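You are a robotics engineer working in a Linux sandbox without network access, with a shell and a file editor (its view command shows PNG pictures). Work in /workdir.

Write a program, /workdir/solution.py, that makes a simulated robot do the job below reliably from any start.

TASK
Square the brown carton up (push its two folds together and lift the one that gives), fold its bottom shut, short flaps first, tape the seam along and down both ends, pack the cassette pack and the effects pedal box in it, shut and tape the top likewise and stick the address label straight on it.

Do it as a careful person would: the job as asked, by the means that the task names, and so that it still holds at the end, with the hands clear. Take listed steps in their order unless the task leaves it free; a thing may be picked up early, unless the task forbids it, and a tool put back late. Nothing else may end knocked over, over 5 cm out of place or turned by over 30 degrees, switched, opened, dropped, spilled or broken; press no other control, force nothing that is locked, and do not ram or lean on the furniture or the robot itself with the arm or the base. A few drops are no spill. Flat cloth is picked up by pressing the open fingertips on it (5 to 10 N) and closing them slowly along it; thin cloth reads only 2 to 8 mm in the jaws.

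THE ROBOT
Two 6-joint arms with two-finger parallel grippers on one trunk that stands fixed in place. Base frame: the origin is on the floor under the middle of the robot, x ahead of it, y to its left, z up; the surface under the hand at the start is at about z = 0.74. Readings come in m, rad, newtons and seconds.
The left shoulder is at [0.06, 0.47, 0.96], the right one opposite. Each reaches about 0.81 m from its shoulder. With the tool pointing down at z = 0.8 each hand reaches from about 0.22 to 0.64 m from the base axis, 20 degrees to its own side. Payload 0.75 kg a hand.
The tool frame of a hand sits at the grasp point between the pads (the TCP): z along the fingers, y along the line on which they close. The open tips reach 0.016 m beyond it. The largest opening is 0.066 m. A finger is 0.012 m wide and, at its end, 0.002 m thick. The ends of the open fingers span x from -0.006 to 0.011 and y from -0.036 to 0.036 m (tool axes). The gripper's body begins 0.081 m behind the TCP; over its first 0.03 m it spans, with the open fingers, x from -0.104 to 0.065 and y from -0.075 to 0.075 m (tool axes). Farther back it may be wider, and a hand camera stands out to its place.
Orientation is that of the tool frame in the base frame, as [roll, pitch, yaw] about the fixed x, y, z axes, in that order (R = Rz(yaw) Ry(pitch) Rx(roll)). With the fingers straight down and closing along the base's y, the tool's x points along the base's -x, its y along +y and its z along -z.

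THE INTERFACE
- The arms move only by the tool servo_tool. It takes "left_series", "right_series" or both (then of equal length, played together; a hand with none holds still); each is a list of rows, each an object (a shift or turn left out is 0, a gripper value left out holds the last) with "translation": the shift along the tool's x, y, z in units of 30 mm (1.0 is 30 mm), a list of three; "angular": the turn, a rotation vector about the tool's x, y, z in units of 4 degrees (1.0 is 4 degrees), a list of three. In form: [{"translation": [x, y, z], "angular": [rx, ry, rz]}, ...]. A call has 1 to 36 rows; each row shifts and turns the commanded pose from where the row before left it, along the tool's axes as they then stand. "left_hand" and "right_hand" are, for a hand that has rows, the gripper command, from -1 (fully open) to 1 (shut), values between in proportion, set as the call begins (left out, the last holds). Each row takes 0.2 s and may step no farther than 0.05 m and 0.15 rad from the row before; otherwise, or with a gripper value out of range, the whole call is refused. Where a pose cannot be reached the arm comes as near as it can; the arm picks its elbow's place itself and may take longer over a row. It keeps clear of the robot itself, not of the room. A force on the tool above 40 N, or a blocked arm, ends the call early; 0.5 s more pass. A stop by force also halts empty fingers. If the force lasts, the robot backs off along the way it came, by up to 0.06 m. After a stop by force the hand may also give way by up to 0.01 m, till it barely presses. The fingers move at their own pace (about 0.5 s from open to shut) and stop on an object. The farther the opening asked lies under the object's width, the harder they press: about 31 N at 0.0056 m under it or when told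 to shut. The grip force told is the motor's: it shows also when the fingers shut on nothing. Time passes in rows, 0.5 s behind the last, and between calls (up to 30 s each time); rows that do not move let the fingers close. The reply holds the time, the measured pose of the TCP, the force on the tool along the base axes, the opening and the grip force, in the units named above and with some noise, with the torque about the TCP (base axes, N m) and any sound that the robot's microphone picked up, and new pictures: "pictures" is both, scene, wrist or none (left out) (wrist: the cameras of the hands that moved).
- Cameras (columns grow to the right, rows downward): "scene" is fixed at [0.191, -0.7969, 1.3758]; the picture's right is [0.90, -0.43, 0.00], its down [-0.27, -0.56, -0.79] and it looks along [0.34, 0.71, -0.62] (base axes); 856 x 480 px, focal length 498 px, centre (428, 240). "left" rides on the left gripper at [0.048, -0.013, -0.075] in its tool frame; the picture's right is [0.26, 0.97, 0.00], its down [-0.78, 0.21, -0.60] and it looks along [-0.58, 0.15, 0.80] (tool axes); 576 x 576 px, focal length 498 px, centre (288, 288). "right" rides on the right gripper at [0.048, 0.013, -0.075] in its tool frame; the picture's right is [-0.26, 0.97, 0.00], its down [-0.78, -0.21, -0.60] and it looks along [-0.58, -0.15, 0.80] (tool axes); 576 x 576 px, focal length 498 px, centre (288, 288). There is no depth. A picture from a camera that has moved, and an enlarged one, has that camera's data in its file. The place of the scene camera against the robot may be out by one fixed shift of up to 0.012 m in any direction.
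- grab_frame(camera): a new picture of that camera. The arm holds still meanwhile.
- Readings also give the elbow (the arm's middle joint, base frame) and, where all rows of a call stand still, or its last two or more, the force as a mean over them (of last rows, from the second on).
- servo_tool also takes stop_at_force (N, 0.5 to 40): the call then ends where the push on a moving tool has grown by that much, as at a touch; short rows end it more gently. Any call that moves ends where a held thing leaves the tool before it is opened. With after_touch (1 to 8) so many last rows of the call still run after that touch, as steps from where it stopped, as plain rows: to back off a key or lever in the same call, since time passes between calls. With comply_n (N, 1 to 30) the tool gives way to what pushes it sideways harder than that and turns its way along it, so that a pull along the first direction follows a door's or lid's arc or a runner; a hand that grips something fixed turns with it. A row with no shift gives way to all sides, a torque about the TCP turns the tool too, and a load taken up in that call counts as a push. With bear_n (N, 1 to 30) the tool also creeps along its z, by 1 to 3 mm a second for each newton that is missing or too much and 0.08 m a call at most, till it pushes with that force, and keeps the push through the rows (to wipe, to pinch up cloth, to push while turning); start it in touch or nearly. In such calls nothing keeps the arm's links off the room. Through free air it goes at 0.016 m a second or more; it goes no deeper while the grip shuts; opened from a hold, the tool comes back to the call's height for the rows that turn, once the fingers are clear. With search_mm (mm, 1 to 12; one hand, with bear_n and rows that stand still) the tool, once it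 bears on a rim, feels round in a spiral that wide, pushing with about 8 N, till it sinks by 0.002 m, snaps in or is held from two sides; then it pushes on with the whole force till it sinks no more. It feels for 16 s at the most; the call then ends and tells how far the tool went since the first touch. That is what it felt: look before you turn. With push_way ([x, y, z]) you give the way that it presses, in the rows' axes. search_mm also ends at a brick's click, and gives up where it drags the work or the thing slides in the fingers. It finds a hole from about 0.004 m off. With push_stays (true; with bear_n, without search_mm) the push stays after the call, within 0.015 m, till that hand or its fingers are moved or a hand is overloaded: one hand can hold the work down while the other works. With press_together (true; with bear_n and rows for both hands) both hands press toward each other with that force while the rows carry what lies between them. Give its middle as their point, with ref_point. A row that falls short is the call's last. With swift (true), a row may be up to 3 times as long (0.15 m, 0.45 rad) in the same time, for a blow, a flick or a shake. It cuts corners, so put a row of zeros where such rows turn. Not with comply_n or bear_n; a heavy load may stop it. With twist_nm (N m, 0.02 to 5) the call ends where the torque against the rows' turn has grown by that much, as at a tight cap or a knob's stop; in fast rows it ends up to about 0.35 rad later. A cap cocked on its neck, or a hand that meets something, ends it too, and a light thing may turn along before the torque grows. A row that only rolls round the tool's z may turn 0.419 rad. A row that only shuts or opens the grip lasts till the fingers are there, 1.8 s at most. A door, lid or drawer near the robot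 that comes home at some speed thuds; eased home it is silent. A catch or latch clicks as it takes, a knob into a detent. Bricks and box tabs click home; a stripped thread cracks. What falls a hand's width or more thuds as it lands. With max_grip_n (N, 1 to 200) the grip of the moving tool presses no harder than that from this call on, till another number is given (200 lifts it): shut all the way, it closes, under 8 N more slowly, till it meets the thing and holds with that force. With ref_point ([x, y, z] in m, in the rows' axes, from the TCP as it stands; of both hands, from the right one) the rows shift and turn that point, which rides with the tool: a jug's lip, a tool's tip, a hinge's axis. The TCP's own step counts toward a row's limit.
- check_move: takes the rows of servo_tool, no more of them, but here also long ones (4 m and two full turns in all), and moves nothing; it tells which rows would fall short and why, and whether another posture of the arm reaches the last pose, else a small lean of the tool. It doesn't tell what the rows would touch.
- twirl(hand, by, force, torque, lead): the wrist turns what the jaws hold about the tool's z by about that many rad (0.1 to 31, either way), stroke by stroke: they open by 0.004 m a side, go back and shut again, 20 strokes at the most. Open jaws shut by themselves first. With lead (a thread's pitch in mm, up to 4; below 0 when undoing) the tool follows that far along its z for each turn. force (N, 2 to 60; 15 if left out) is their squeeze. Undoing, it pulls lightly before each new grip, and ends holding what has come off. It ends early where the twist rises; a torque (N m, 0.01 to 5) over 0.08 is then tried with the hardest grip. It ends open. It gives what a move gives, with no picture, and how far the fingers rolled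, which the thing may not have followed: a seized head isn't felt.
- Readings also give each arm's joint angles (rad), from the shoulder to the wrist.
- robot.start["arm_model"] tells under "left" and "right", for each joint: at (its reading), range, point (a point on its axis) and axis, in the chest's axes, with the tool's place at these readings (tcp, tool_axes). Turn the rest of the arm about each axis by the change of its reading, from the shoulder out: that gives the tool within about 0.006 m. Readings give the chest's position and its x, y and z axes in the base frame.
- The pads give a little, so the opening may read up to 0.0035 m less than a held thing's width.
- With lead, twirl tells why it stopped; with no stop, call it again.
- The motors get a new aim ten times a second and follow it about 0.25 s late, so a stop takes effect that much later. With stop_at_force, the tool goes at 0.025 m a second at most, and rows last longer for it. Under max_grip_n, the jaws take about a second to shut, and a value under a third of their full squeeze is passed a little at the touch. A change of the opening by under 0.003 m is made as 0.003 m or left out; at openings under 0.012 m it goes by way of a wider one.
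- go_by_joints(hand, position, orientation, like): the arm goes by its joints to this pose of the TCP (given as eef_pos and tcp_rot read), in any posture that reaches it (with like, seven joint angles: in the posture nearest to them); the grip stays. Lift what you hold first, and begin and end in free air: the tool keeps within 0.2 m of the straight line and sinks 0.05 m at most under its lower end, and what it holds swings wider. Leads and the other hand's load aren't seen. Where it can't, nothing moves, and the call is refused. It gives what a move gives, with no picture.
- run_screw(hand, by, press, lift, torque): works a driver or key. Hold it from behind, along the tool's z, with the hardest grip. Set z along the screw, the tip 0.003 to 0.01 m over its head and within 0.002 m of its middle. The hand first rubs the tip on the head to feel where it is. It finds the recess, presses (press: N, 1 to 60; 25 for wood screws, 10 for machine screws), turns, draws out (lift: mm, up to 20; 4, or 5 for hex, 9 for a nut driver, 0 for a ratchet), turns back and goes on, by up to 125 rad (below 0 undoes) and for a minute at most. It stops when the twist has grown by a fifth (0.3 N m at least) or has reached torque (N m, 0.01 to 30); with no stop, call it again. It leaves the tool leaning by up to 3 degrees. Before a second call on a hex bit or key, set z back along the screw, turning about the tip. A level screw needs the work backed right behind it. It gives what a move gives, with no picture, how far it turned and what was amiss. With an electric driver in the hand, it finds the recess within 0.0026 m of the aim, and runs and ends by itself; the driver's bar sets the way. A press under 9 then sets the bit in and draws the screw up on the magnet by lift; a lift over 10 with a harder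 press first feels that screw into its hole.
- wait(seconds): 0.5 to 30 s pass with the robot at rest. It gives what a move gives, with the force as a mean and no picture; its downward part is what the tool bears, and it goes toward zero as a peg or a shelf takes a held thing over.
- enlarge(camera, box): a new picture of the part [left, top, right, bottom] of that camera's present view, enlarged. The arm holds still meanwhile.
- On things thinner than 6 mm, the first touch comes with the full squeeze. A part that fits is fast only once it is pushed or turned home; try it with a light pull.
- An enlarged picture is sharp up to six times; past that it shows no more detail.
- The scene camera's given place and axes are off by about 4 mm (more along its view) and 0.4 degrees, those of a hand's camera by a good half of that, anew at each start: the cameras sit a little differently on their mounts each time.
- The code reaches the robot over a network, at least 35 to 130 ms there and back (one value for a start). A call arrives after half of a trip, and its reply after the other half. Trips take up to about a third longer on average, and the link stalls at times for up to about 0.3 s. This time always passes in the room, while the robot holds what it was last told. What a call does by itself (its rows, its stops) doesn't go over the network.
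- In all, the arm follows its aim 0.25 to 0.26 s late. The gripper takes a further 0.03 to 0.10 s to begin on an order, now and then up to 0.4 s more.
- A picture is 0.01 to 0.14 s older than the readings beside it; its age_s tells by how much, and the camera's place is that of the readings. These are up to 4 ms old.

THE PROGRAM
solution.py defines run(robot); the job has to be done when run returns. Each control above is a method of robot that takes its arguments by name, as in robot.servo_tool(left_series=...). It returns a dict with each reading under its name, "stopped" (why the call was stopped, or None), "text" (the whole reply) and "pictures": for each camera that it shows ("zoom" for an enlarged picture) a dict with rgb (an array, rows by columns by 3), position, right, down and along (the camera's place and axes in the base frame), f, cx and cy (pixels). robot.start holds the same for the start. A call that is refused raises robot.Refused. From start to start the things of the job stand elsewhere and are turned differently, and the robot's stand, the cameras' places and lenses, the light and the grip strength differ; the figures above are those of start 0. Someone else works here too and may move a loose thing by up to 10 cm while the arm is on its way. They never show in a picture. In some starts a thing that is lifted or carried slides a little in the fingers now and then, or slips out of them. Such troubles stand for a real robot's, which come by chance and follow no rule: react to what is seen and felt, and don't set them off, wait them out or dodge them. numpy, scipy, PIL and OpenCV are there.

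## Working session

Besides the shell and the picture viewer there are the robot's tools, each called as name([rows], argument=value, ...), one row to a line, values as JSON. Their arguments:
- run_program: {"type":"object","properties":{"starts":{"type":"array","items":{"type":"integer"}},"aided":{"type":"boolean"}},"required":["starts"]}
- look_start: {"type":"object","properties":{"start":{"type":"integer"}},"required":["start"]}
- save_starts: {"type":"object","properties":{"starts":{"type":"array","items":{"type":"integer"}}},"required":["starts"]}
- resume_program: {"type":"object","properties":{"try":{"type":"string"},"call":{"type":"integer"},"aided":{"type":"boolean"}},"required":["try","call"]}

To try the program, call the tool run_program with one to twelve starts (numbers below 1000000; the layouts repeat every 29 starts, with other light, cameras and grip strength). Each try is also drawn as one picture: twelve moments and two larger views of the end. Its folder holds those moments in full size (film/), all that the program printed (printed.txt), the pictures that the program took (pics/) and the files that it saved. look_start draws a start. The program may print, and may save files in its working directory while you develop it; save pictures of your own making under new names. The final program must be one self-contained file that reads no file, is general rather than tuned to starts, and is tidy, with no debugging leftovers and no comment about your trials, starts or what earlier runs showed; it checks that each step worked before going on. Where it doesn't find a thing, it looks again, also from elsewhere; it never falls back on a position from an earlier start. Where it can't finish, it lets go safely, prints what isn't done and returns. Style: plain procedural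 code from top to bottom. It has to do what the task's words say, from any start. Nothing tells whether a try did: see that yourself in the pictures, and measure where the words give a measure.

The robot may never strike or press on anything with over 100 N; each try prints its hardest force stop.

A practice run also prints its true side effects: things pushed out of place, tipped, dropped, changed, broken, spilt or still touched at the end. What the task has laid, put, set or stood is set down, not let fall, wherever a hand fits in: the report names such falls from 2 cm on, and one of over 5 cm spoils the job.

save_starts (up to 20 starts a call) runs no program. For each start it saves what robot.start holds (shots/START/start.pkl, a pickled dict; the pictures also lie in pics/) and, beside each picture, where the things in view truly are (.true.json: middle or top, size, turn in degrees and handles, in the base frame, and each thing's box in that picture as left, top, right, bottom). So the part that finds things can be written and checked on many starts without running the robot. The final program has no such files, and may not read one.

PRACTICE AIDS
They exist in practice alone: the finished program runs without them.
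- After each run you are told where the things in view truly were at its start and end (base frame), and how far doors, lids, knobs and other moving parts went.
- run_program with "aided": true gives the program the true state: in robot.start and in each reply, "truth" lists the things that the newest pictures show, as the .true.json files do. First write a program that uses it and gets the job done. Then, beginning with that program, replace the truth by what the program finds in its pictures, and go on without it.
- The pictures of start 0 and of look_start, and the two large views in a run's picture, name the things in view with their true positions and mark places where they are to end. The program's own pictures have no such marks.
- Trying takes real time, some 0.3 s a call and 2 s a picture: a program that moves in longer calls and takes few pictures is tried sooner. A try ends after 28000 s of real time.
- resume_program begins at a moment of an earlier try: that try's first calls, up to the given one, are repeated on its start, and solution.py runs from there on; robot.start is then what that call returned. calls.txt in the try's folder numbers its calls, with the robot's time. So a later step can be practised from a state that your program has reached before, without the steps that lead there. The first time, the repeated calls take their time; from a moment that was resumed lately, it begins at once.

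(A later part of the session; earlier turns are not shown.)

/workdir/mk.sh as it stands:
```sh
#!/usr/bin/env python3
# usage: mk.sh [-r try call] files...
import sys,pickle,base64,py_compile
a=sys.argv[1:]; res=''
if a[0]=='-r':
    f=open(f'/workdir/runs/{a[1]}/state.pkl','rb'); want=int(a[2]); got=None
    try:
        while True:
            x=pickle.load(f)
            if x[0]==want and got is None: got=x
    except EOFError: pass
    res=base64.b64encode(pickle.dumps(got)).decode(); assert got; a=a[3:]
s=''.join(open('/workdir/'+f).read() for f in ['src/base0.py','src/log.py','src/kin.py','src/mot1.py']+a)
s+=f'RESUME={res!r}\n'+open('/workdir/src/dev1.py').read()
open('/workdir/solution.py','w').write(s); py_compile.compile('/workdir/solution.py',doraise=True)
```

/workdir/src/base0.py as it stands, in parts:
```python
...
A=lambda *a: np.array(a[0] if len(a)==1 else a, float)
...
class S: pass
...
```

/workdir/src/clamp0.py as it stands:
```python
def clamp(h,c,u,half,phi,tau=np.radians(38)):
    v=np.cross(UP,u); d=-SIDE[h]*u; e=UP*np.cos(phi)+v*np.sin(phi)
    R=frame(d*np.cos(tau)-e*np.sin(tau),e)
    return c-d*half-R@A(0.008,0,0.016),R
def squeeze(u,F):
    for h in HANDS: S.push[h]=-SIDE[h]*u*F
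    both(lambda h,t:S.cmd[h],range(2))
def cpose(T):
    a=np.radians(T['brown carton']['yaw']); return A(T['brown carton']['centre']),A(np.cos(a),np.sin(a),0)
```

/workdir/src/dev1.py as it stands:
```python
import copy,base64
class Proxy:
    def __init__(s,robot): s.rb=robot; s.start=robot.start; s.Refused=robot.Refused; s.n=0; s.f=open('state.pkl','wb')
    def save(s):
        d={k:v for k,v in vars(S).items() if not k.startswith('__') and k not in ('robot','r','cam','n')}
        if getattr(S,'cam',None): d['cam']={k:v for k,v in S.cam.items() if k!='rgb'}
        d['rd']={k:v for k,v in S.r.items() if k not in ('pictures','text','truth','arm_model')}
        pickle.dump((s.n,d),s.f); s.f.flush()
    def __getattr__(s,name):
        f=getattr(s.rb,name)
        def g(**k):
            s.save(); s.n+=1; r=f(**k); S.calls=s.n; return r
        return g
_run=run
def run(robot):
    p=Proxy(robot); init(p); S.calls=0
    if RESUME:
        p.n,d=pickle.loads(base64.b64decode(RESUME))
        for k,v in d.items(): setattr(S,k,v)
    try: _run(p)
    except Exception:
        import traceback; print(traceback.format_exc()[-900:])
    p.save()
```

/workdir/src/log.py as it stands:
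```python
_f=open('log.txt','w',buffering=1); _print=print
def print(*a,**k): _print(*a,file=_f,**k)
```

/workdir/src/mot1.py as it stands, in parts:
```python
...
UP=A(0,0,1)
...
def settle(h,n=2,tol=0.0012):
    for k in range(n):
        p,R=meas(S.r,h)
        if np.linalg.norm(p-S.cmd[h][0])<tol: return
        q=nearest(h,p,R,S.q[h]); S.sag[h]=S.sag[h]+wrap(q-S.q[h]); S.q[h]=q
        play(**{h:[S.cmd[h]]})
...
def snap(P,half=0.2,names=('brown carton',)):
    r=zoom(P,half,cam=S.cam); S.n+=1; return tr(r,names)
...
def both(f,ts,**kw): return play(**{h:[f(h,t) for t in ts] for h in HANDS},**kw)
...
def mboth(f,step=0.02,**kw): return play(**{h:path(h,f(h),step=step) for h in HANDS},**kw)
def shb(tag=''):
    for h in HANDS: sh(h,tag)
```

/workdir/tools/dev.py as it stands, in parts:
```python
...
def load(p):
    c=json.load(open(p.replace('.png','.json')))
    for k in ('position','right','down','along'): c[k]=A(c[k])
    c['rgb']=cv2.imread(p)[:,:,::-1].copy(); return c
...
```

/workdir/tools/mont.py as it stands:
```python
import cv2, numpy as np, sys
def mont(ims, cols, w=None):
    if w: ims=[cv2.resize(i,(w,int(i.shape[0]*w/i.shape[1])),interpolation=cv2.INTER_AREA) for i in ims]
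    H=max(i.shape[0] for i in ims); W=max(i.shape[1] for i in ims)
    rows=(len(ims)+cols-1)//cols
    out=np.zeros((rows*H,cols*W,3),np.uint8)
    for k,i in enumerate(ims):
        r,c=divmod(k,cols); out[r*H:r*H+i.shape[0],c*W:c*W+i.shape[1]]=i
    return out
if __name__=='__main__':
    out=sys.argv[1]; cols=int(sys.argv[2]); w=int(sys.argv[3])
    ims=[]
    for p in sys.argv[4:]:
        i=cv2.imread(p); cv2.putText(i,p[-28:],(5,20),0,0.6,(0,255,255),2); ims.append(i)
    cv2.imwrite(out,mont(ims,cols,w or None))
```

```bash
cd /workdir; cat exp/s1.py src/clamp0.py exp/c1.py src/gun0.py; cat tools/last.sh; cat shots/9/pics/*scene.true.json | head -c 5000
```

```text
def run(robot):
    a=np.radians(-90); u=A(np.cos(a),np.sin(a),0); v=A(-u[1],u[0],0); c=A(0.49,-0.055,0.74)
    hz=unit(v+0.55*u); Rl=frame(hz*0.72-UP*0.69,np.cross(UP,hz)); 
    tip=c+u*0.015-v*0.14; pl=tip-Rl[:,2]*0.016
    jmv('left',pl+UP*0.12,Rl,grip=1); mv('left',pl+UP*0.02); settle('left'); touch('left',coarse=0.016); sh('left'); z0=meas(S.r,'left')[0][2]
    mv('left',A(pl[0],pl[1],z0+0.0055)); settle('left'); sh('left'); pic('left')
    mv('left',S.cmd['left'][0]+v*0.02,step=0.003); sh('left'); pic('left'); tr(S.r)
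    mv('left',S.cmd['left'][0]-UP*0.012,step=0.004); sh('left'); pic('left'); T=snap(c+u*0.07); c=A(T['brown carton']['centre']); c[2]=0.74
    Rr=frame(-u*np.cos(0.7)-UP*np.sin(0.7),v); low=Rr[:,1]*np.sign(-Rr[2,1])*0.034+Rr[:,2]*0.016
    p=c+u*0.275-v*0.02-low
    jmv('right',p+UP*0.1,Rr,grip=-1); mv('right',p+UP*0.02); settle('right'); touch('right',coarse=0.016); sh('right')
    mv('right',S.cmd['right'][0]-u*0.035+UP*0.003,step=0.004); sh('right'); snap(c+u*0.07)
    for a0,a1 in ((0,10),(10,25),(25,50),(50,90)):
        P=[]
        for a in np.radians(np.arange(a0+2.5,a1+1,2.5)):
            P.append((c+u*0.105-v*0.02+0.135*(u*np.cos(a)+UP*np.sin(a))-low,Rr))
        play(right=P); sh('right'); sh('left'); T=snap(c+u*0.07)
        if T['brown carton left wall']['now']<a1*0.4: break
def clamp(h,c,u,half,phi,tau=np.radians(38)):
    v=np.cross(UP,u); d=-SIDE[h]*u; e=UP*np.cos(phi)+v*np.sin(phi)
    R=frame(d*np.cos(tau)-e*np.sin(tau),e)
    return c-d*half-R@A(0.008,0,0.016),R
def squeeze(u,F):
    for h in HANDS: S.push[h]=-SIDE[h]*u*F
    both(lambda h,t:S.cmd[h],range(2))
def cpose(T):
    a=np.radians(T['brown carton']['yaw']); return A(T['brown carton']['centre']),A(np.cos(a),np.sin(a),0)
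def run(robot):
    for h in HANDS: S.cmd[h]=meas(S.r,h); S.q[h]=joints(S.r,h)
    c=A(0.497,-0.042,0.84); a=np.radians(-89); u=A(np.cos(a),np.sin(a),0); q=np.pi/4
    jboth(lambda h:clamp(h,c+UP*0.1,u,0.14,-q,0.8),lg=-1,rg=-1); mboth(lambda h:clamp(h,c,u,0.125,-q,0.8)); settle('left'); settle('right'); print(S.q)
    mboth(lambda h:clamp(h,c,u,0.107,-q,0.8),step=0.005); shb()
    squeeze(u,4); shb(); snap(c)
    c2=A(0.44,-0.15,0.84); u2=A(0,-1,0)
    both(lambda h,t:clamp(h,c+(c2-c)*t+UP*0.02*np.sin(np.pi*t),u2,0.107,-q,0.8),np.linspace(0,1,14)[1:]); shb(); snap(c2)
    squeeze(u,0)
    mboth(lambda h:clamp(h,c2,u2,0.135,-q,0.8),step=0.008); T=snap(c2)
    c,u=cpose(T); c[2]=0.74+0.077
    mboth(lambda h:clamp(h,c,u,0.13,-q)); settle('left'); settle('right'); mboth(lambda h:clamp(h,c,u,0.107,-q),step=0.005)
    squeeze(u,4); shb()
    mboth(lambda h:clamp(h,c+UP*0.085,u,0.107,-q),step=0.01); shb(); snap(c)
    both(lambda h,t:clamp(h,c+UP*0.085,u,0.107,t),np.linspace(-q,q,19)[1:]); shb(); snap(c); print(S.q)
    mboth(lambda h:clamp(h,c+UP*0.048,u,0.107,q),step=0.005); shb()
    squeeze(u,0)
    mboth(lambda h:clamp(h,c+UP*0.048,u,0.135,q),step=0.006); snap(c)
from scipy.optimize import least_squares
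ROLLER=A(0.1415,-0.051,0.0); HANDLE=A(-0.093,-0.017,0)
def gunpose(g,R0):
    c=A(g['centre']); h=A(g['handles'][0])
    def f(x):
        R=rv(x)@R0; u=R[:,0]
        return np.r_[(c+R@HANDLE-h)/0.001,(np.degrees(np.arccos(R[2,2]))-g['tilt'])/0.7,np.degrees(wrap(np.arctan2(u[1],u[0])-np.radians(g['yaw'])))*np.hypot(u[0],u[1])/0.7,x/0.3]
    s=least_squares(f,np.zeros(3)); return c,rv(s.x)@R0
def gunsee(half=0.15,at=None,h='right'):
    p,R=meas(S.r,h)
    r=zoom(p+R@S.g[0]*0.8 if at is None else at,half,cam=S.cam); S.n+=1
    T=truth(r); g=T.get('red tape gun')
    if g:
        c,Rg=gunpose(g,R@S.g[1]); ro=c+Rg@ROLLER; S.g=(R.T@(ro-p),R.T@Rg)
        print('   roller',ro.round(3),'u',Rg[:,0].round(2),'w',Rg[:,2].round(2),'in tool',(S.g[0]*1000).round(0),'rot',np.degrees(vr(S.g[1]@DOWN)).round(1))
    new=[(n,T[n]) for n in T if 'tape' in n and n!='red tape gun']
    if new: print('   ',new)
    return T
def gpose(ro,d,el):
    # travel direction d (horizontal), handle elevation el
    el=np.radians(el); u=-(d*np.cos(el)+UP*np.sin(el)); w=np.cross(-d,UP); Rg=np.column_stack([u,np.cross(w,u),w])
    R=Rg@S.g[1].T; return A(ro)-R@S.g[0],R
def gpath(*way,d,step=0.01,turn=5):
    out=[]
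    for (a,ea),(b,eb) in zip(way,way[1:]):
        n=max(1,int(np.ceil(max(np.linalg.norm(A(b)-a)/step,abs(eb-ea)/turn))))
        out+=[gpose(A(a)+(A(b)-a)*k/n,d,ea+(eb-ea)*k/n) for k in range(1,n+1)]
    return out
def txt():
    t=S.r['text']; L=[l for l in t.split('\n') if not l.startswith(('left_','right_','chest','time_s'))]
    if L: print('   text:',L)
#!/bin/bash
# usage: last.sh [cols] [width] [pattern]
d=$(ls -d /workdir/runs/*/ | sort | tail -1); echo $d; cat $d/printed.txt $d/log.txt | cut -c1-260
python3 /workdir/tools/mont.py /workdir/view/a.png ${1:-3} ${2:-600} $(ls $d/pics/*.png | grep -v '/000_' | grep -E "${3:-png}")
{"time_s": 0.0, "things": [{"name": "brown carton", "centre": [0.49, -0.055, 0.742], "size": [0.21, 0.101, 0.004], "yaw": -90.0, "tilt": 0, "foot_top_z": [0.74, 0.743]}, {"name": "cassette pack", "centre": [0.548, 0.108, 0.775], "size": [0.112, 0.054, 0.07], "yaw": 164.0, "tilt": 0, "foot_top_z": [0.74, 0.81], "box": [340, 172, 394, 245]}, {"name": "brown carton inside", "top": [0.445, -0.055, 0.818], "size": [0.198, 0.138], "yaw": -90.0}, {"name": "effects pedal box", "centre": [0.387, 0.18, 0.764], "size": [0.105, 0.052, 0.048], "yaw": -94.0, "tilt": 0, "foot_top_z": [0.74, 0.788], "box": [284, 271, 351, 311]}, {"name": "address label", "centre": [0.62, 0.24, 0.815], "size": [0.076, 0.114, 0.0], "yaw": -90.0, "tilt": 0, "foot_top_z": [0.814, 0.816], "box": [275, 128, 325, 189]}, {"name": "brown carton back bottom flap", "centre": [0.401, -0.205, 0.751], "handles": [[0.371, -0.239, 0.751]], "moves": "turns", "axis": [0.0, -1.0, 0.0], "pivot": [0.439, -0.205, 0.751], "now": 0.0, "shut_open": [90.0, 0.0], "box": [470, 290, 543, 329]}, {"name": "brown carton front bottom flap", "centre": [0.401, -0.055, 0.742], "handles": [[0.371, -0.021, 0.742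]], "moves": "turns", "axis": [0.0, 1.0, 0.0], "pivot": [0.439, -0.055, 0.742], "now": 0.0, "shut_open": [90.0, 0.0], "box": [389, 297, 499, 325]}, {"name": "brown carton back wall", "centre": [0.49, -0.205, 0.751], "moves": "turns", "axis": [-1.0, 0.0, 0.0], "pivot": [0.49, -0.31, 0.749], "now": 178.0, "shut_open": [90.0, 0.0], "box": [475, 227, 588, 277]}, {"name": "brown carton left bottom flap", "centre": [0.405, -0.025, 0.748], "handles": [[0.375, -0.049, 0.749]], "moves": "turns", "axis": [0.0, -1.0, 0.03], "pivot": [0.443, -0.025, 0.748], "now": 0.0, "shut_open": [90.0, 0.0], "box": [389, 270, 470, 319]}, {"name": "brown carton left wall", "centre": [0.49, -0.025, 0.748], "moves": "turns", "axis": [-1.0, 0.0, 0.0], "pivot": [0.49, -0.1, 0.749], "now": 2.0, "shut_open": [90.0, 0.0], "box": [392, 222, 477, 277]}, {"name": "brown carton back top flap", "centre": [0.579, -0.205, 0.751], "handles": [[0.609, -0.205, 0.751]], "moves": "turns", "axis": [0.0, 1.0, 0.0], "pivot": [0.541, -0.205, 0.751], "now": 0.0, "shut_open": [90.0, 0.0], "box": [479, 190, 587, 239]}, {"name": "brown carton front top flap", "centre": [0.579, -0.055, 0.742], "handles": [[0.609, -0.055, 0.742]], "moves": "turns", "axis": [0.0, -1.0, 0.0], "pivot": [0.541, -0.055, 0.742], "now": 0.0, "shut_open": [90.0, 0.0], "box": [405, 184, 482, 229]}, {"name": "brown carton left top flap", "centre": [0.575, -0.025, 0.748], "handles": [[0.605, -0.025, 0.748]], "moves": "turns", "axis": [0.0, 1.0, -0.03], "pivot": [0.537, -0.025, 0.748], "now": 0.0, "shut_open": [90.0, 0.0], "box": [400, 185, 479, 230]}, {"name": "label feeder", "centre": [0.646, 0.24, 0.777], "size": [0.12, 0.118, 0.075], "yaw": -90.0, "tilt": 0, "foot_top_z": [0.74, 0.815], "box": [267, 114, 345, 187]}, {"name": "red tape gun", "centre":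 [0.529, -0.486, 0.769], "size": [0.307, 0.125, 0.058], "yaw": 10.0, "tilt": 0, "foot_top_z": [0.74, 0.798], "handles": [[0.44, -0.519, 0.769]], "box": [642, 169, 718, 337]}]}
```

View /workdir/start0/pics/000_scene.png

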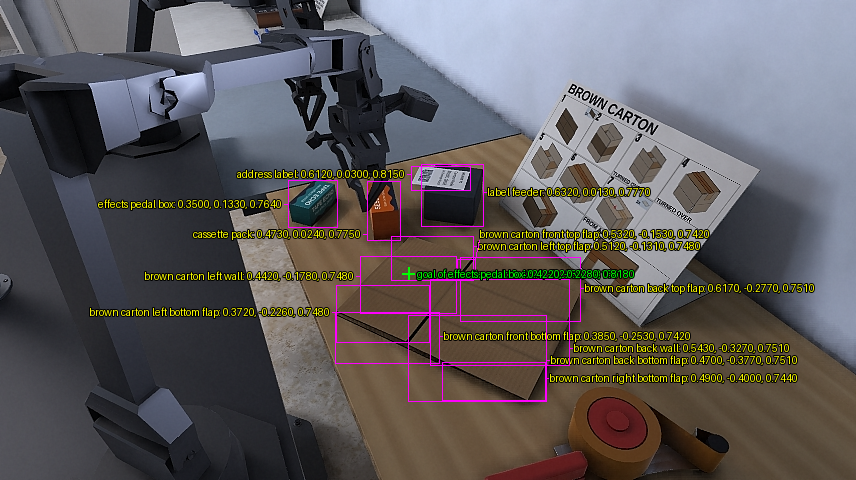

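```bash
cd /workdir; ls view runs shots/9/pics; cat tools/plan.py tools/dev.py tools/st.py tools/mont.py
```

```text
runs:
002_start1
004_start1
005_start9
006_start9
007_start9
008_start9
009_start9
010_start9
011_start9
012_start9
013_start9
014_start9
015_start9
016_start9
017_start9
018_start9
019_start9
020_start33
020_start9
021_start9
022_start9
023_start9
024_start9
025_start9
026_start9
027_start9
028_start9
029_start9
030_start9

shots/9/pics:
000_left.json
000_left.png
000_left.true.json
000_right.json
000_right.png
000_right.true.json
000_scene.json
000_scene.png
000_scene.true.json

view:
a.png
b.png
exec(open('/workdir/tools/dev.py').read())
def things(s):
    T={}
    for f in glob.glob(f'shots/{s}/pics/*.true.json'):
        for t in json.load(open(f))['things']: T[t['name']]=t
    if 'brown carton' not in T:
        b=A(T['brown carton back wall']['centre']); ax=A(T['brown carton back wall']['axis'])
        f=[(n,t) for n,t in T.items() if 'back' in n and 'flap' in n][0]
        v=unit((A(f[1]['centre'])-b)*A(1,1,0))*(1 if 'top' in f[0] else -1); u=A(v[1],-v[0],0)
        T['brown carton']={'centre':list(b-u*0.15),'yaw':float(np.degrees(np.arctan2(u[1],u[0])))}
    return T
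if __name__=='__main__':
    W,H=300,200; sc=280; out=np.full((H*5,W*6,3),255,np.uint8)
    for s in range(29):
        T=things(s); im=np.full((H,W,3),255,np.uint8)
        px=lambda p:(int(W/2-(p[1]+0.13)*sc),int(H-(p[0]-0.12)*sc))
        def box(c,yaw,u0,u1,v0,v1,col):
            a=np.radians(yaw); u=A(np.cos(a),np.sin(a)); v=A(-u[1],u[0])
            cv2.polylines(im,[np.array([px(A(c[:2])+u*i+v*j) for i,j in((u0,v0),(u1,v0),(u1,v1),(u0,v1))])],True,col,1,cv2.LINE_AA)
        for x in (0.2,0.4,0.6): cv2.line(im,px((x,0.5)),px((x,-0.7)),(225,225,225))
        for y in (0.2,0,-0.2,-0.4): cv2.line(im,px((0,y)),px((0.9,y)),(225,225,225) if y else (170,170,170))
        t=T['brown carton']; box(t['centre'],t['yaw'],-0.105,0.255,-0.1265,0.1265,(150,90,0)); box(t['centre'],t['yaw'],-0.105,0.105,-0.1265,-0.05,(0,0,255))
        for n,col in (('cassette pack',(255,120,0)),('effects pedal box',(0,150,150)),('label feeder',(0,0,0)),('red tape gun',(255,0,0))):
            if n in T: t=T[n]; box(t['centre'],t['yaw'],-t['size'][0]/2,t['size'][0]/2,-t['size'][1]/2,t['size'][1]/2,col)
        cv2.putText(im,f"{s}: {T['brown carton']['yaw']:.0f}",(4,14),0,0.5,(0,0,0),1); cv2.rectangle(im,(0,0),(W-1,H-1),(0,0,0))
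        out[s//6*H:s//6*H+H,s%6*W:s%6*W+W]=im
    save('view/a.png',out)
import sys,os,glob
os.chdir('/workdir')
exec(open('src/base0.py').read()); exec(open('src/kin.py').read())
sys.path.insert(0,'/workdir/tools')
from mont import mont
def load(p):
    c=json.load(open(p.replace('.png','.json')))
    for k in ('position','right','down','along'): c[k]=A(c[k])
    c['rgb']=cv2.imread(p)[:,:,::-1].copy(); return c
def rect(cam,o,u,v,ur,vr_,res=0.0005):
    a=np.arange(ur[0],ur[1],res); b=np.arange(vr_[1],vr_[0],-res)
    P=o+a[None,:,None]*u+b[:,None,None]*v
    px=project(cam,P).astype(np.float32)
    return cv2.remap(cam['rgb'],px[...,0],px[...,1],cv2.INTER_CUBIC)
def grid(im,ur,vr_,res,st=0.01):
    im=im.copy(); ov=im.copy()
    for a in np.arange(np.ceil(ur[0]/st)*st,ur[1],st):
        x=int(round((a-ur[0])/res)); cv2.line(ov,(x,0),(x,im.shape[0]),(0,255,255),1)
        if round(a/st)%2==0: cv2.putText(im,str(int(round(a*1000))),(x-12,12),0,0.4,(255,255,255),1)
    for b in np.arange(np.ceil(vr_[0]/st)*st,vr_[1],st):
        y=int(round((vr_[1]-b)/res)); cv2.line(ov,(0,y),(im.shape[1],y),(0,255,255),1)
        if round(b/st)%2==0: cv2.putText(im,str(int(round(b*1000))),(2,y+4),0,0.4,(255,255,255),1)
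    return cv2.addWeighted(im,0.8,ov,0.2,0)
def save(p,rgb): cv2.imwrite(p,np.ascontiguousarray(rgb[:,:,::-1]))
exec(open('/workdir/tools/dev.py').read())
def states(run):
    f=open(f'/workdir/runs/{run}/state.pkl','rb'); out={}
    try:
        while True:
            n,d=pickle.load(f); out[n]=d
    except EOFError: pass
    return out
import cv2, numpy as np, sys
def mont(ims, cols, w=None):
    if w: ims=[cv2.resize(i,(w,int(i.shape[0]*w/i.shape[1])),interpolation=cv2.INTER_AREA) for i in ims]
    H=max(i.shape[0] for i in ims); W=max(i.shape[1] for i in ims)
    rows=(len(ims)+cols-1)//cols
    out=np.zeros((rows*H,cols*W,3),np.uint8)
    for k,i in enumerate(ims):
        r,c=divmod(k,cols); out[r*H:r*H+i.shape[0],c*W:c*W+i.shape[1]]=i
    return out
if __name__=='__main__':
    out=sys.argv[1]; cols=int(sys.argv[2]); w=int(sys.argv[3])
    ims=[]
    for p in sys.argv[4:]:
        i=cv2.imread(p); cv2.putText(i,p[-28:],(5,20),0,0.6,(0,255,255),2); ims.append(i)
    cv2.imwrite(out,mont(ims,cols,w or None))
```

```bash
cd /workdir; python3 tools/plan.py; ls runs/002_start1/pics runs/004_start1/pics | head -40; cat shots/9/pics/000_scene.true.json | python3 -c "
import json,sys
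for t in json.load(sys.stdin)['things']: print(t['name'])"
```

```text
runs/002_start1/pics:
000_left.json
000_left.png
000_right.json
000_right.png
000_scene.json
000_scene.png

runs/004_start1/pics:
000_left.json
000_left.png
000_right.json
000_right.png
000_scene.json
000_scene.png
001_zoom.json
001_zoom.png
002_zoom.json
002_zoom.png
003_zoom.json
003_zoom.png
004_zoom.json
004_zoom.png
005_zoom.json
005_zoom.png
brown carton
cassette pack
brown carton inside
effects pedal box
address label
brown carton back bottom flap
brown carton front bottom flap
brown carton back wall
brown carton left bottom flap
brown carton left wall
brown carton back top flap
brown carton front top flap
brown carton left top flap
label feeder
red tape gun
```

View /workdir/view/a.png

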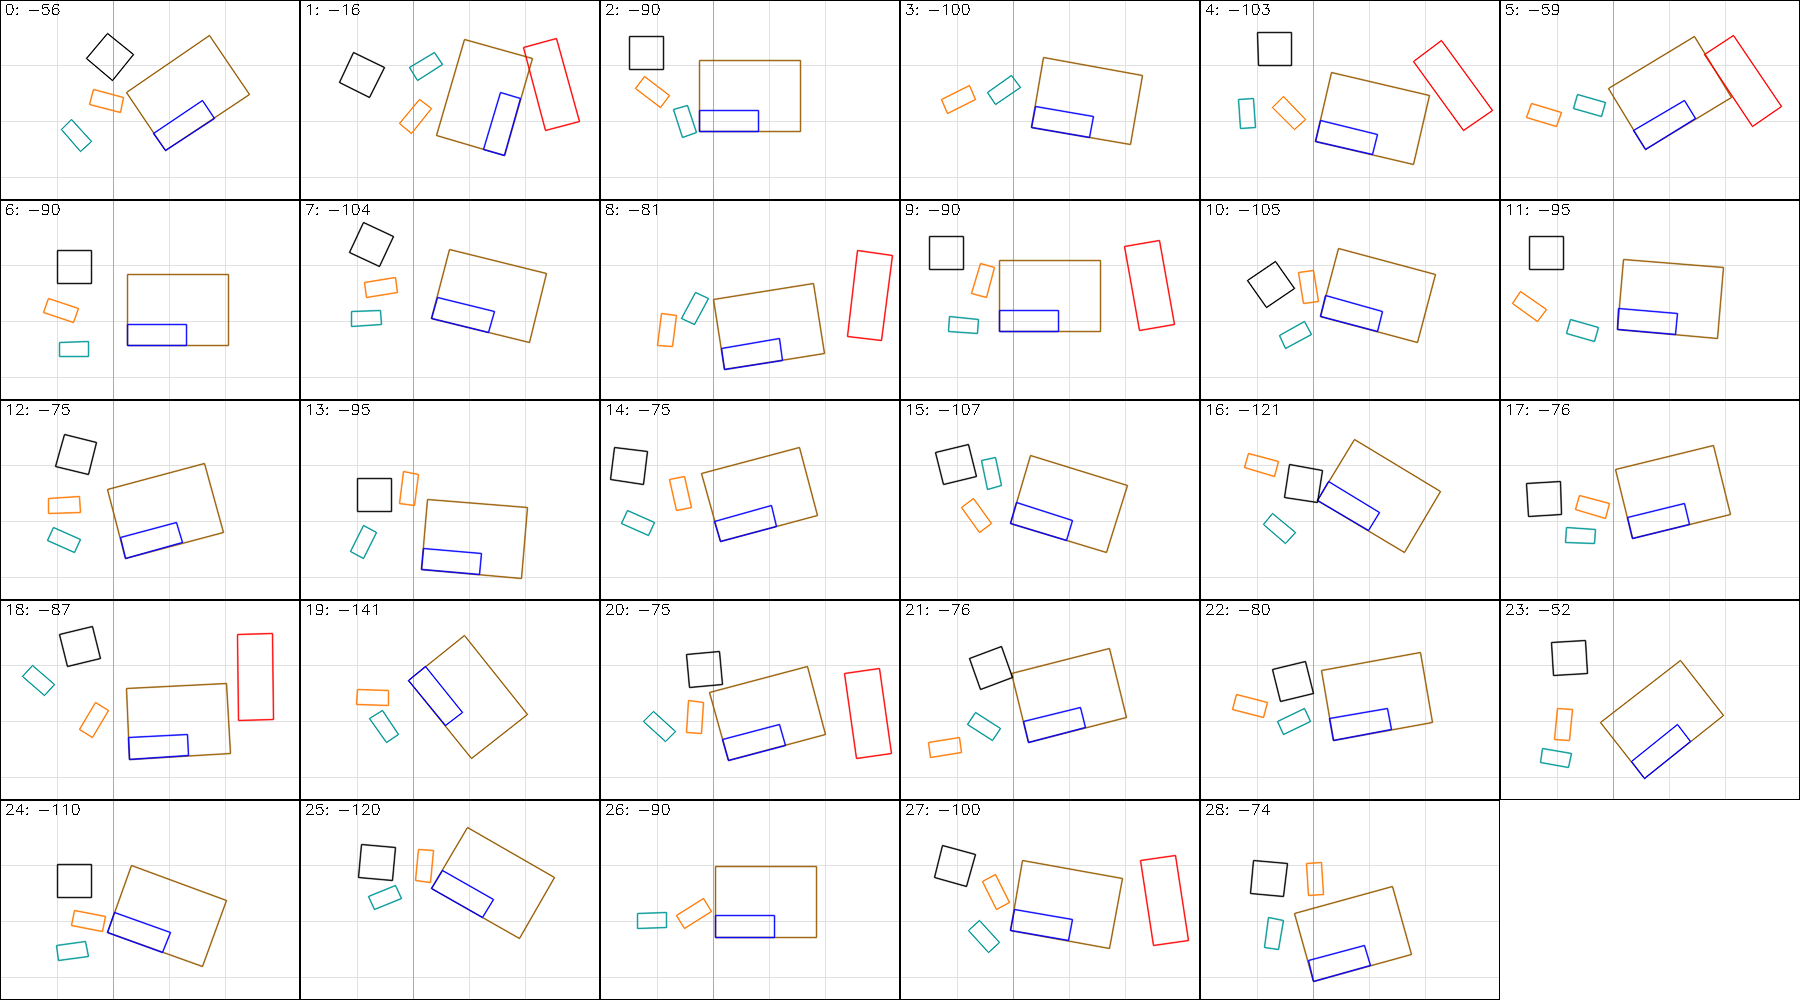

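```bash
cd /workdir; for d in runs/0*; do echo -n "$d $(ls $d/pics | grep -c png); "; done; python3 tools/mont.py view/a.png 3 620 runs/004_start1/pics/00[1-5]_zoom.png runs/005_start9/pics/00[1-9]*.png
```

```text
runs/002_start1 3; runs/004_start1 8; runs/005_start9 12; runs/006_start9 12; runs/007_start9 12; runs/008_start9 10; runs/009_start9 9; runs/010_start9 9; runs/011_start9 7; runs/012_start9 10; runs/013_start9 10; runs/014_start9 10; runs/015_start9 13; runs/016_start9 14; runs/017_start9 9; runs/018_start9 7; runs/019_start9 11; runs/020_start33 3; runs/020_start9 3; runs/021_start9 3; runs/022_start9 12; runs/023_start9 10; runs/024_start9 3; runs/025_start9 13; runs/026_start9 8; runs/027_start9 12; runs/028_start9 6; runs/029_start9 7; runs/030_start9 7; 
```

View /workdir/view/a.png

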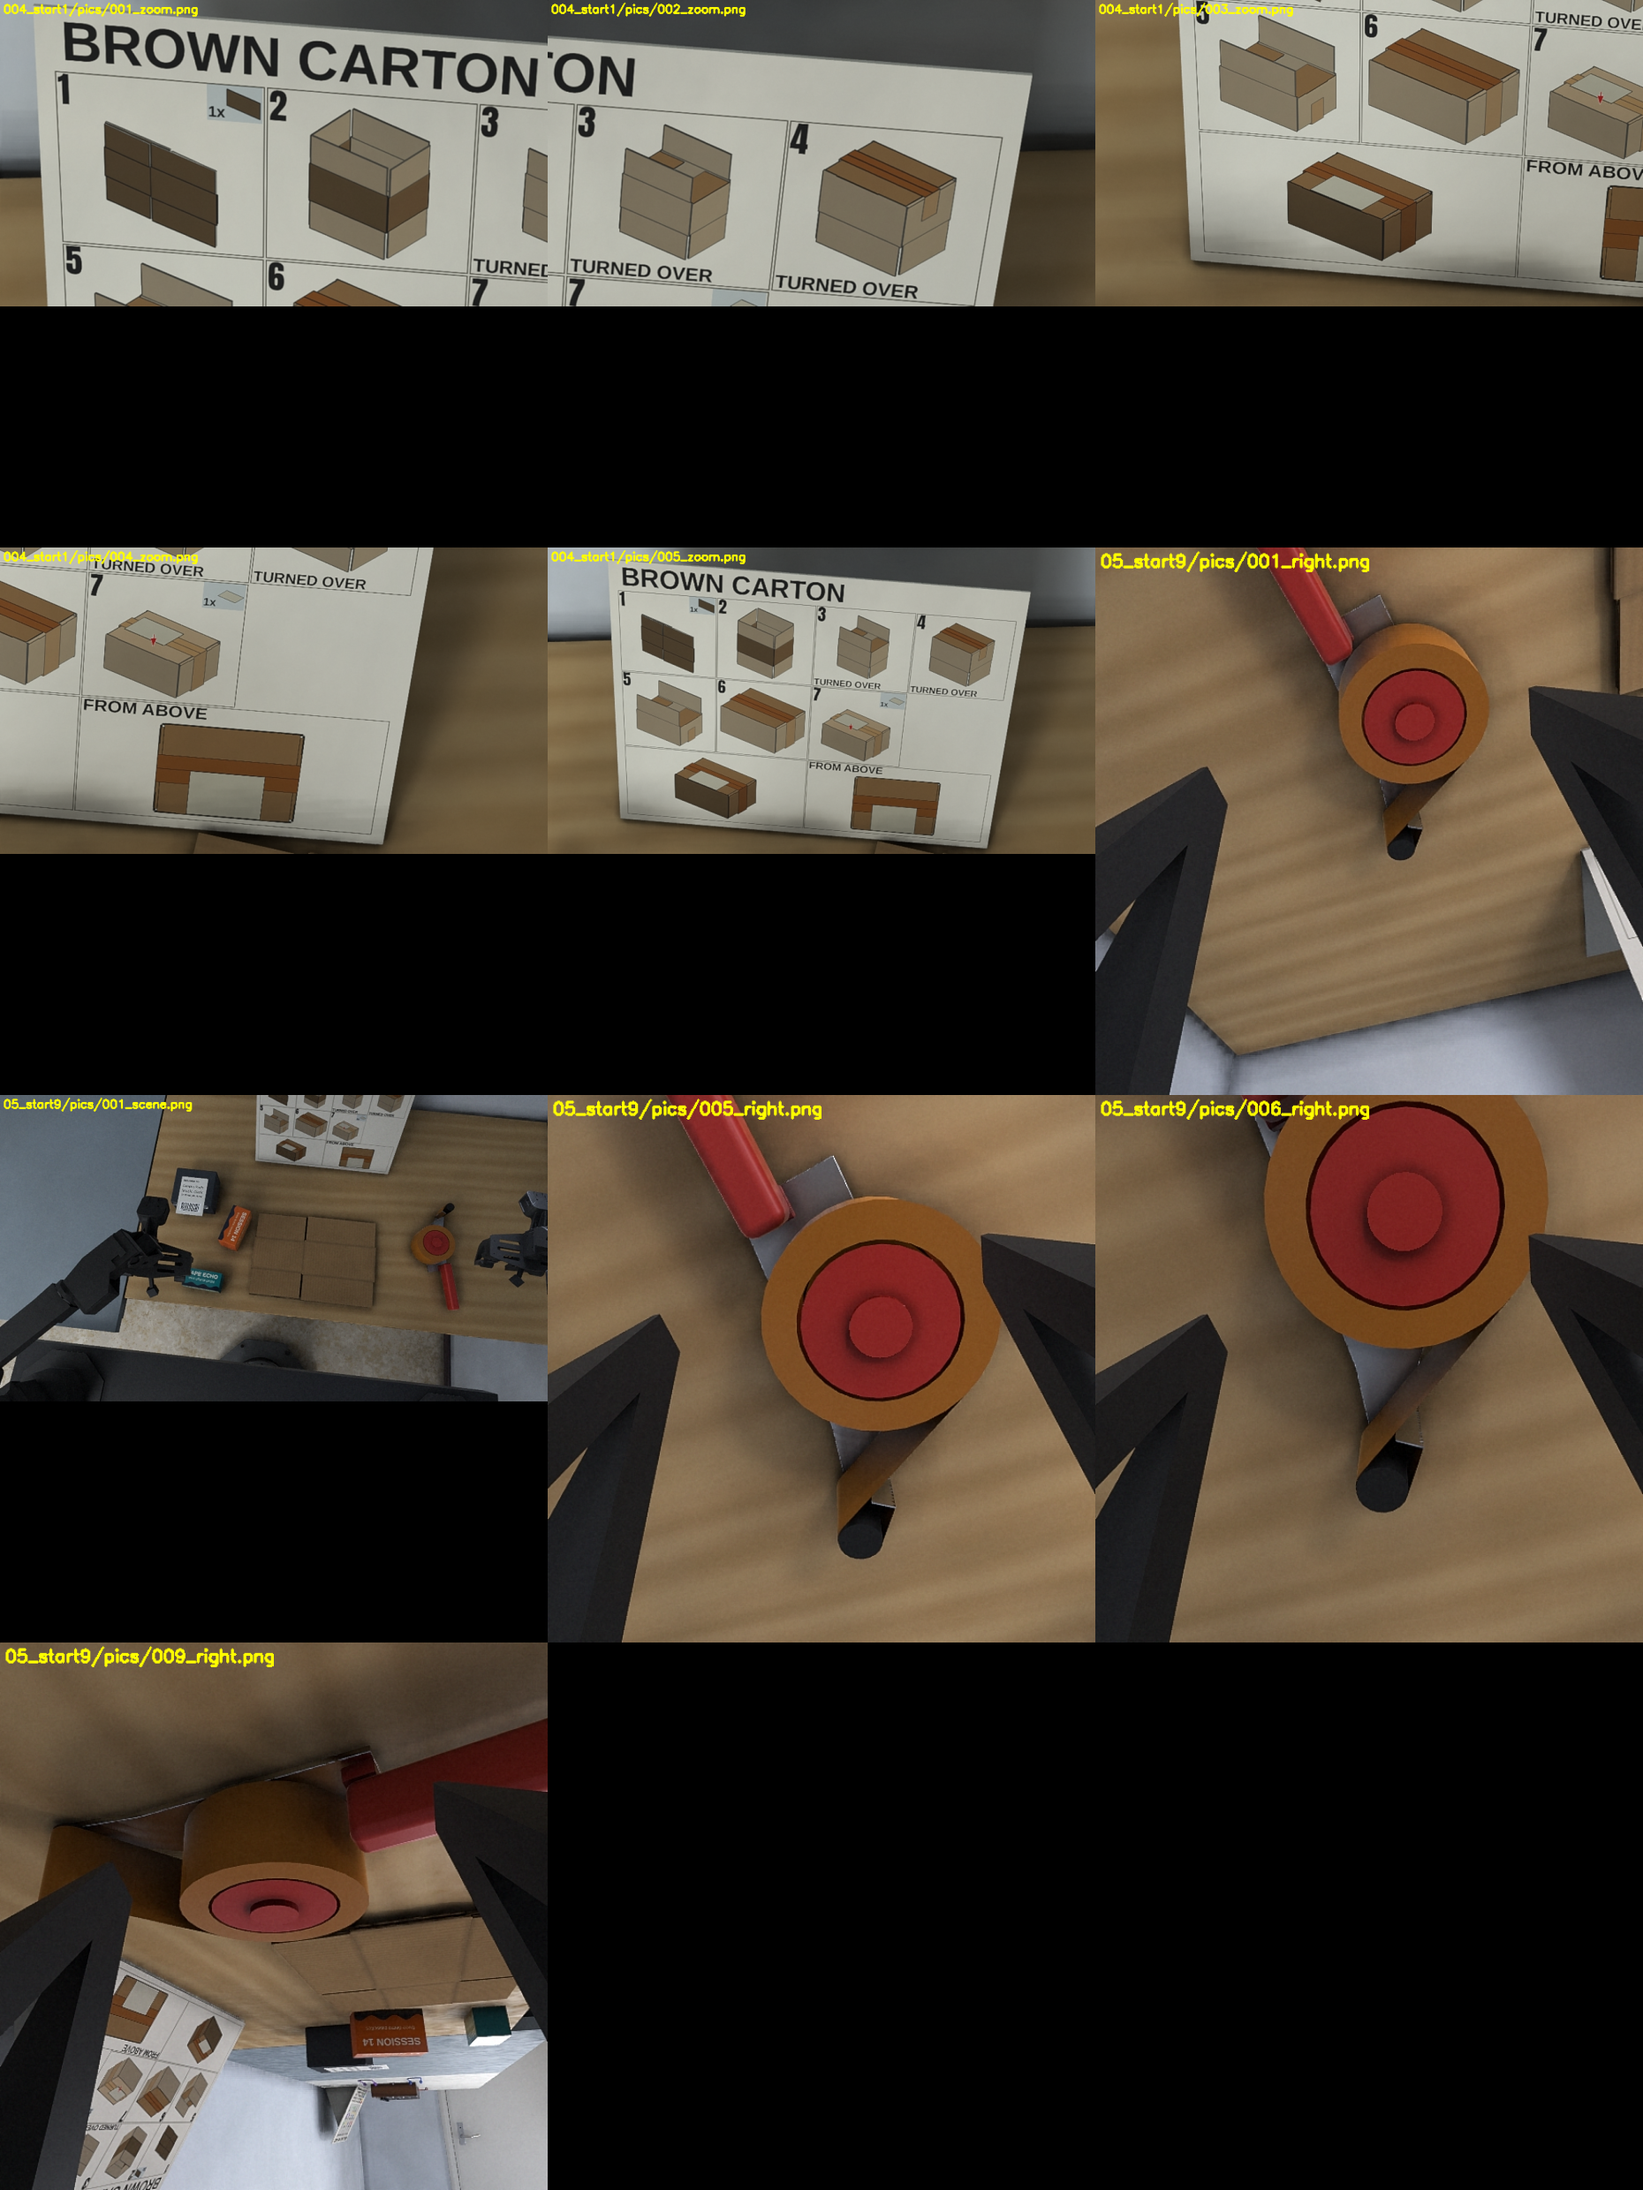

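```bash
cd /workdir; cat > exp/c2.py <<'E'
def run(robot):
    q=np.pi/4
    T=snap(A(0.46,-0.147,0.8)); c,u=cpose(T); c[2]=0.74+0.077; c=c+u*0.008
    mboth(lambda h:clamp(h,c,u,0.13,-q)); settle('left'); settle('right'); shb('pre')
    for half in (0.110,0.104,0.098):
        mboth(lambda h:clamp(h,c,u,half,-q),step=0.005); shb(half)
    squeeze(u,5); shb('sq'); snap(c)
    mboth(lambda h:clamp(h,c+UP*0.085,u,0.098,-q),step=0.01); shb(); snap(c)
    both(lambda h,t:clamp(h,c+UP*0.085,u,0.098,t),np.linspace(-q,q,19)[1:]); shb(); snap(c); print(S.q)
E
./mk.sh -r 030_start9 86 src/clamp0.py exp/c2.py
```

```text
(no output)
```

resume_program(try="030_start9", call=86, aided=true)

```text
start 9: the program ran to its end; ended at 266 s after 14 calls; force stops 0; side effects: post carton is still touched; post carton back is still touched; post carton left is still touched; post carton right bottom is still touched; picture: runs/031_start9/film.png
truly, at the start (base frame, m): brown carton middle [0.49, -0.055, 0.742], turned -90.0 degrees; cassette pack middle [0.548, 0.108, 0.775], turned 164.0 degrees; brown carton inside top [0.445, -0.055, 0.818], turned -90.0 degrees; effects pedal box middle [0.387, 0.18, 0.764], turned -94.0 degrees; address label middle [0.62, 0.24, 0.815], turned -90.0 degrees; brown carton back bottom flap middle [0.401, -0.205, 0.751], turned to 0.0 degrees (shut 90.0, open 0.0); brown carton front bottom flap middle [0.401, -0.055, 0.742], turned to 0.0 degrees (shut 90.0, open 0.0); brown carton back wall middle [0.49, -0.205, 0.751], turned to 178.0 degrees (shut 90.0, open 0.0); brown carton left bottom flap middle [0.405, -0.025, 0.748], turned to 0.0 degrees (shut 90.0, open 0.0); brown carton left wall middle [0.49,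 -0.025, 0.748], turned to 2.0 degrees (shut 90.0, open 0.0); brown carton back top flap middle [0.579, -0.205, 0.751], turned to 0.0 degrees (shut 90.0, open 0.0); brown carton front top flap middle [0.579, -0.055, 0.742], turned to 0.0 degrees (shut 90.0, open 0.0); brown carton left top flap middle [0.575, -0.025, 0.748], turned to 0.0 degrees (shut 90.0, open 0.0); label feeder middle [0.646, 0.24, 0.777], turned -90.0 degrees; red tape gun middle [0.529, -0.486, 0.769], turned 10.0 degrees
truly, at the end (base frame, m): brown carton middle [0.486, -0.194, 0.834], turned -80.0 degrees; cassette pack middle [0.551, 0.159, 0.775], turned 172.0 degrees; effects pedal box middle [0.387, 0.18, 0.764], turned -94.0 degrees; address label middle [0.62, 0.24, 0.815], turned -90.0 degrees; brown carton back wall middle [0.479, -0.112, 0.963], turned to 119.4 degrees (shut 90.0, open 0.0); brown carton right wall middle [0.492, -0.205, 0.992], turned to 60.6 degrees (shut 90.0, open 0.0); brown carton left wall middle [0.473, -0.101, 0.806], turned to 60.6 degrees (shut 90.0, open 0.0); brown carton right bottom flap middle [0.407, -0.216, 0.994], turned to -0.0 degrees (shut 90.0, open 0.0); brown carton front bottom flap middle [0.397, -0.205, 0.837], turned to 0.0 degrees (shut 90.0, open 0.0); brown carton back bottom flap middle [0.391, -0.124, 0.966], turned to 1.3 degrees (shut 90.0, open 0.0); brown carton left bottom flap middle [0.389, -0.112, 0.809], turned to 0.3 degrees (shut 90.0, open 0.0); brown carton back top flap middle [0.567, -0.101, 0.961], turned to -1.2 degrees (shut 90.0, open 0.0); brown carton right top flap middle [0.576, -0.194, 0.989], turned to -0.0 degrees (shut 90.0, open 0.0); brown carton front top flap middle [0.574, -0.183, 0.832], turned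 to 0.5 degrees (shut 90.0, open 0.0); red tape gun middle [0.529, -0.486, 0.769], turned 10.0 degrees; label feeder middle [0.646, 0.24, 0.777], turned -90.0 degrees
truly, parts that move: brown carton back bottom flap turns from 90 (shut) to 0 (open) degrees: 0 at the start, 0 to 1.5 on the way, 1.3 at the end; brown carton front bottom flap turns from 90 (shut) to 0 (open) degrees: 0 at the start, 0 to 0 on the way, 0 at the end; brown carton back wall turns from 90 (shut) to 0 (open) degrees: 178 at the start, 87.3 to 178 on the way, 119.4 at the end; brown carton left bottom flap turns from 90 (shut) to 0 (open) degrees: 0 at the start, 0 to 0.3 on the way, 0.3 at the end; brown carton left wall turns from 90 (shut) to 0 (open) degrees: 2 at the start, 2 to 92.7 on the way, 60.6 at the end; brown carton back top flap turns from 90 (shut) to 0 (open) degrees: 0 at the start, -1.3 to 0 on the way, -1.2 at the end; brown carton front top flap turns from 90 (shut) to 0 (open) degrees: 0 at the start, 0 to 0.5 on the way, 0.5 at the end; brown carton left top flap turns from 90 (shut) to 0 (open) degrees: 0 at the start, 0 to 1.4 on the way, 1.4 at the end
```

```bash
cd /workdir; tools/last.sh 2 700
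```

```text
/workdir/runs/031_start9/
   T[87]: brown carton [0.46, -0.147, 0.742] yaw -88.0 tilt 0 | bb=2 bt=-1 bw=96 fb=0 ft=0 lb=0 lt=1 lw=84 rb=-0 rt=-0 rw=84 
[91] pre l p [ 0.454 -0.008  0.819] err [ 1.  -0.9 -0.5] [-0.1  0.  -0.2] F [-3.6, 3.1, 3.2] w 0.066 0.1
[91] pre r p [ 0.463 -0.302  0.821] err [0.4 0.5 1.2] [-0.1 -0.4 -0. ] F [1.4, -0.1, 1.7] w 0.066 0.0
[92] 0.11 l p [ 0.455 -0.027  0.818] err [ 1.4  0.9 -2. ] [-0.2  0.1 -0.1] F [-3.2, 6.2, 2.5] w 0.066 0.1
[92] 0.11 r p [ 0.461 -0.282  0.818] err [-1.6  0.  -1.4] [-0.1  0.2  0. ] F [-1.8, -1.5, 1.6] w 0.066 0.1
[93] 0.104 l p [ 0.457 -0.03   0.816] err [ 3.8  3.2 -3.6] [-0.1  0.2  0.1] F [-4.3, 7.6, 2.8] w 0.066 0.0
[93] 0.104 r p [ 0.462 -0.28   0.818] err [-0.5 -3.  -1.7] [-0.2 -0.  -0.3] F [-3.3, -3.0, 2.4] w 0.066 0.1
[94] 0.098 l p [ 0.459 -0.037  0.816] err [ 5.3  2.9 -3.3] [0.1 0.  0.1] F [-3.1, 7.4, 2.5] w 0.066 0.0
[94] 0.098 r p [ 0.462 -0.273  0.818] err [-0.  -2.3 -1.7] [-0.3 -0.2 -0.2] F [-4.0, -1.7, 2.3] w 0.066 0.1
[95] sq l p [ 0.454 -0.043  0.819] err [ 0.4 -3.4 -0.8] [-0.5  0.2 -0.4] F [-3.4, 6.1, 1.7] w 0.066 0.0
[95] sq r p [ 0.46  -0.268  0.818] err [-1.4  3.  -1.2] [-0.  -0.1  0.1] F [-1.8, -1.6, 1.8] w 0.066 0.1
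   T[96]: brown carton [0.47, -0.154, 0.775] yaw -80.0 tilt 19 | bb=2 bt=-1 bw=119 fb=0 ft=0 lb=0 lt=1 lw=61 rb=-0 rt=-0 rw=61 
[97]  l p [ 0.451 -0.047  0.904] err [-3.  -7.1 -0.1] [-0.6 -0.2 -1. ] F [0.8, 0.9, -2.6] w 0.066 0.1
[97]  r p [ 0.457 -0.266  0.905] err [-4.7  4.9  0.9] [-0.  -0.5  1. ] F [0.5, -0.5, -4.6] w 0.066 0.0
   T[98]: brown carton [0.469, -0.164, 0.819] yaw -81.0 tilt 33 | bb=2 bt=-1 bw=120 fb=0 ft=0 lb=0 lt=1 lw=60 rb=-0 rt=-0 rw=60 
[99]  l p [ 0.457 -0.041  0.905] err [-1.5 -1.7  0.3] [ 0.3  0.  -0.4] F [-11.0, 10.1, 2.8] w 0.0655 0.0
[99]  r p [ 0.466 -0.265  0.904] err [-0.7  5.3 -0.9] [ 0.6 -0.7 -0.3] F [-7.5, -1.3, 0.5] w 0.066 0.0
   T[100]: brown carton [0.486, -0.194, 0.834] yaw -80.0 tilt 61 | bb=1 bt=-1 bw=119 fb=0 ft=0 lb=0 lt=1 lw=61 rb=-0 rt=-0 rw=61 
{'left': array([-0.6287,  1.13  ,  0.5837, -1.1381,  1.3664, -2.4129]), 'right': array([0.0907, 0.7252, 1.383 , 0.9549, 1.6838, 1.7963])}
```

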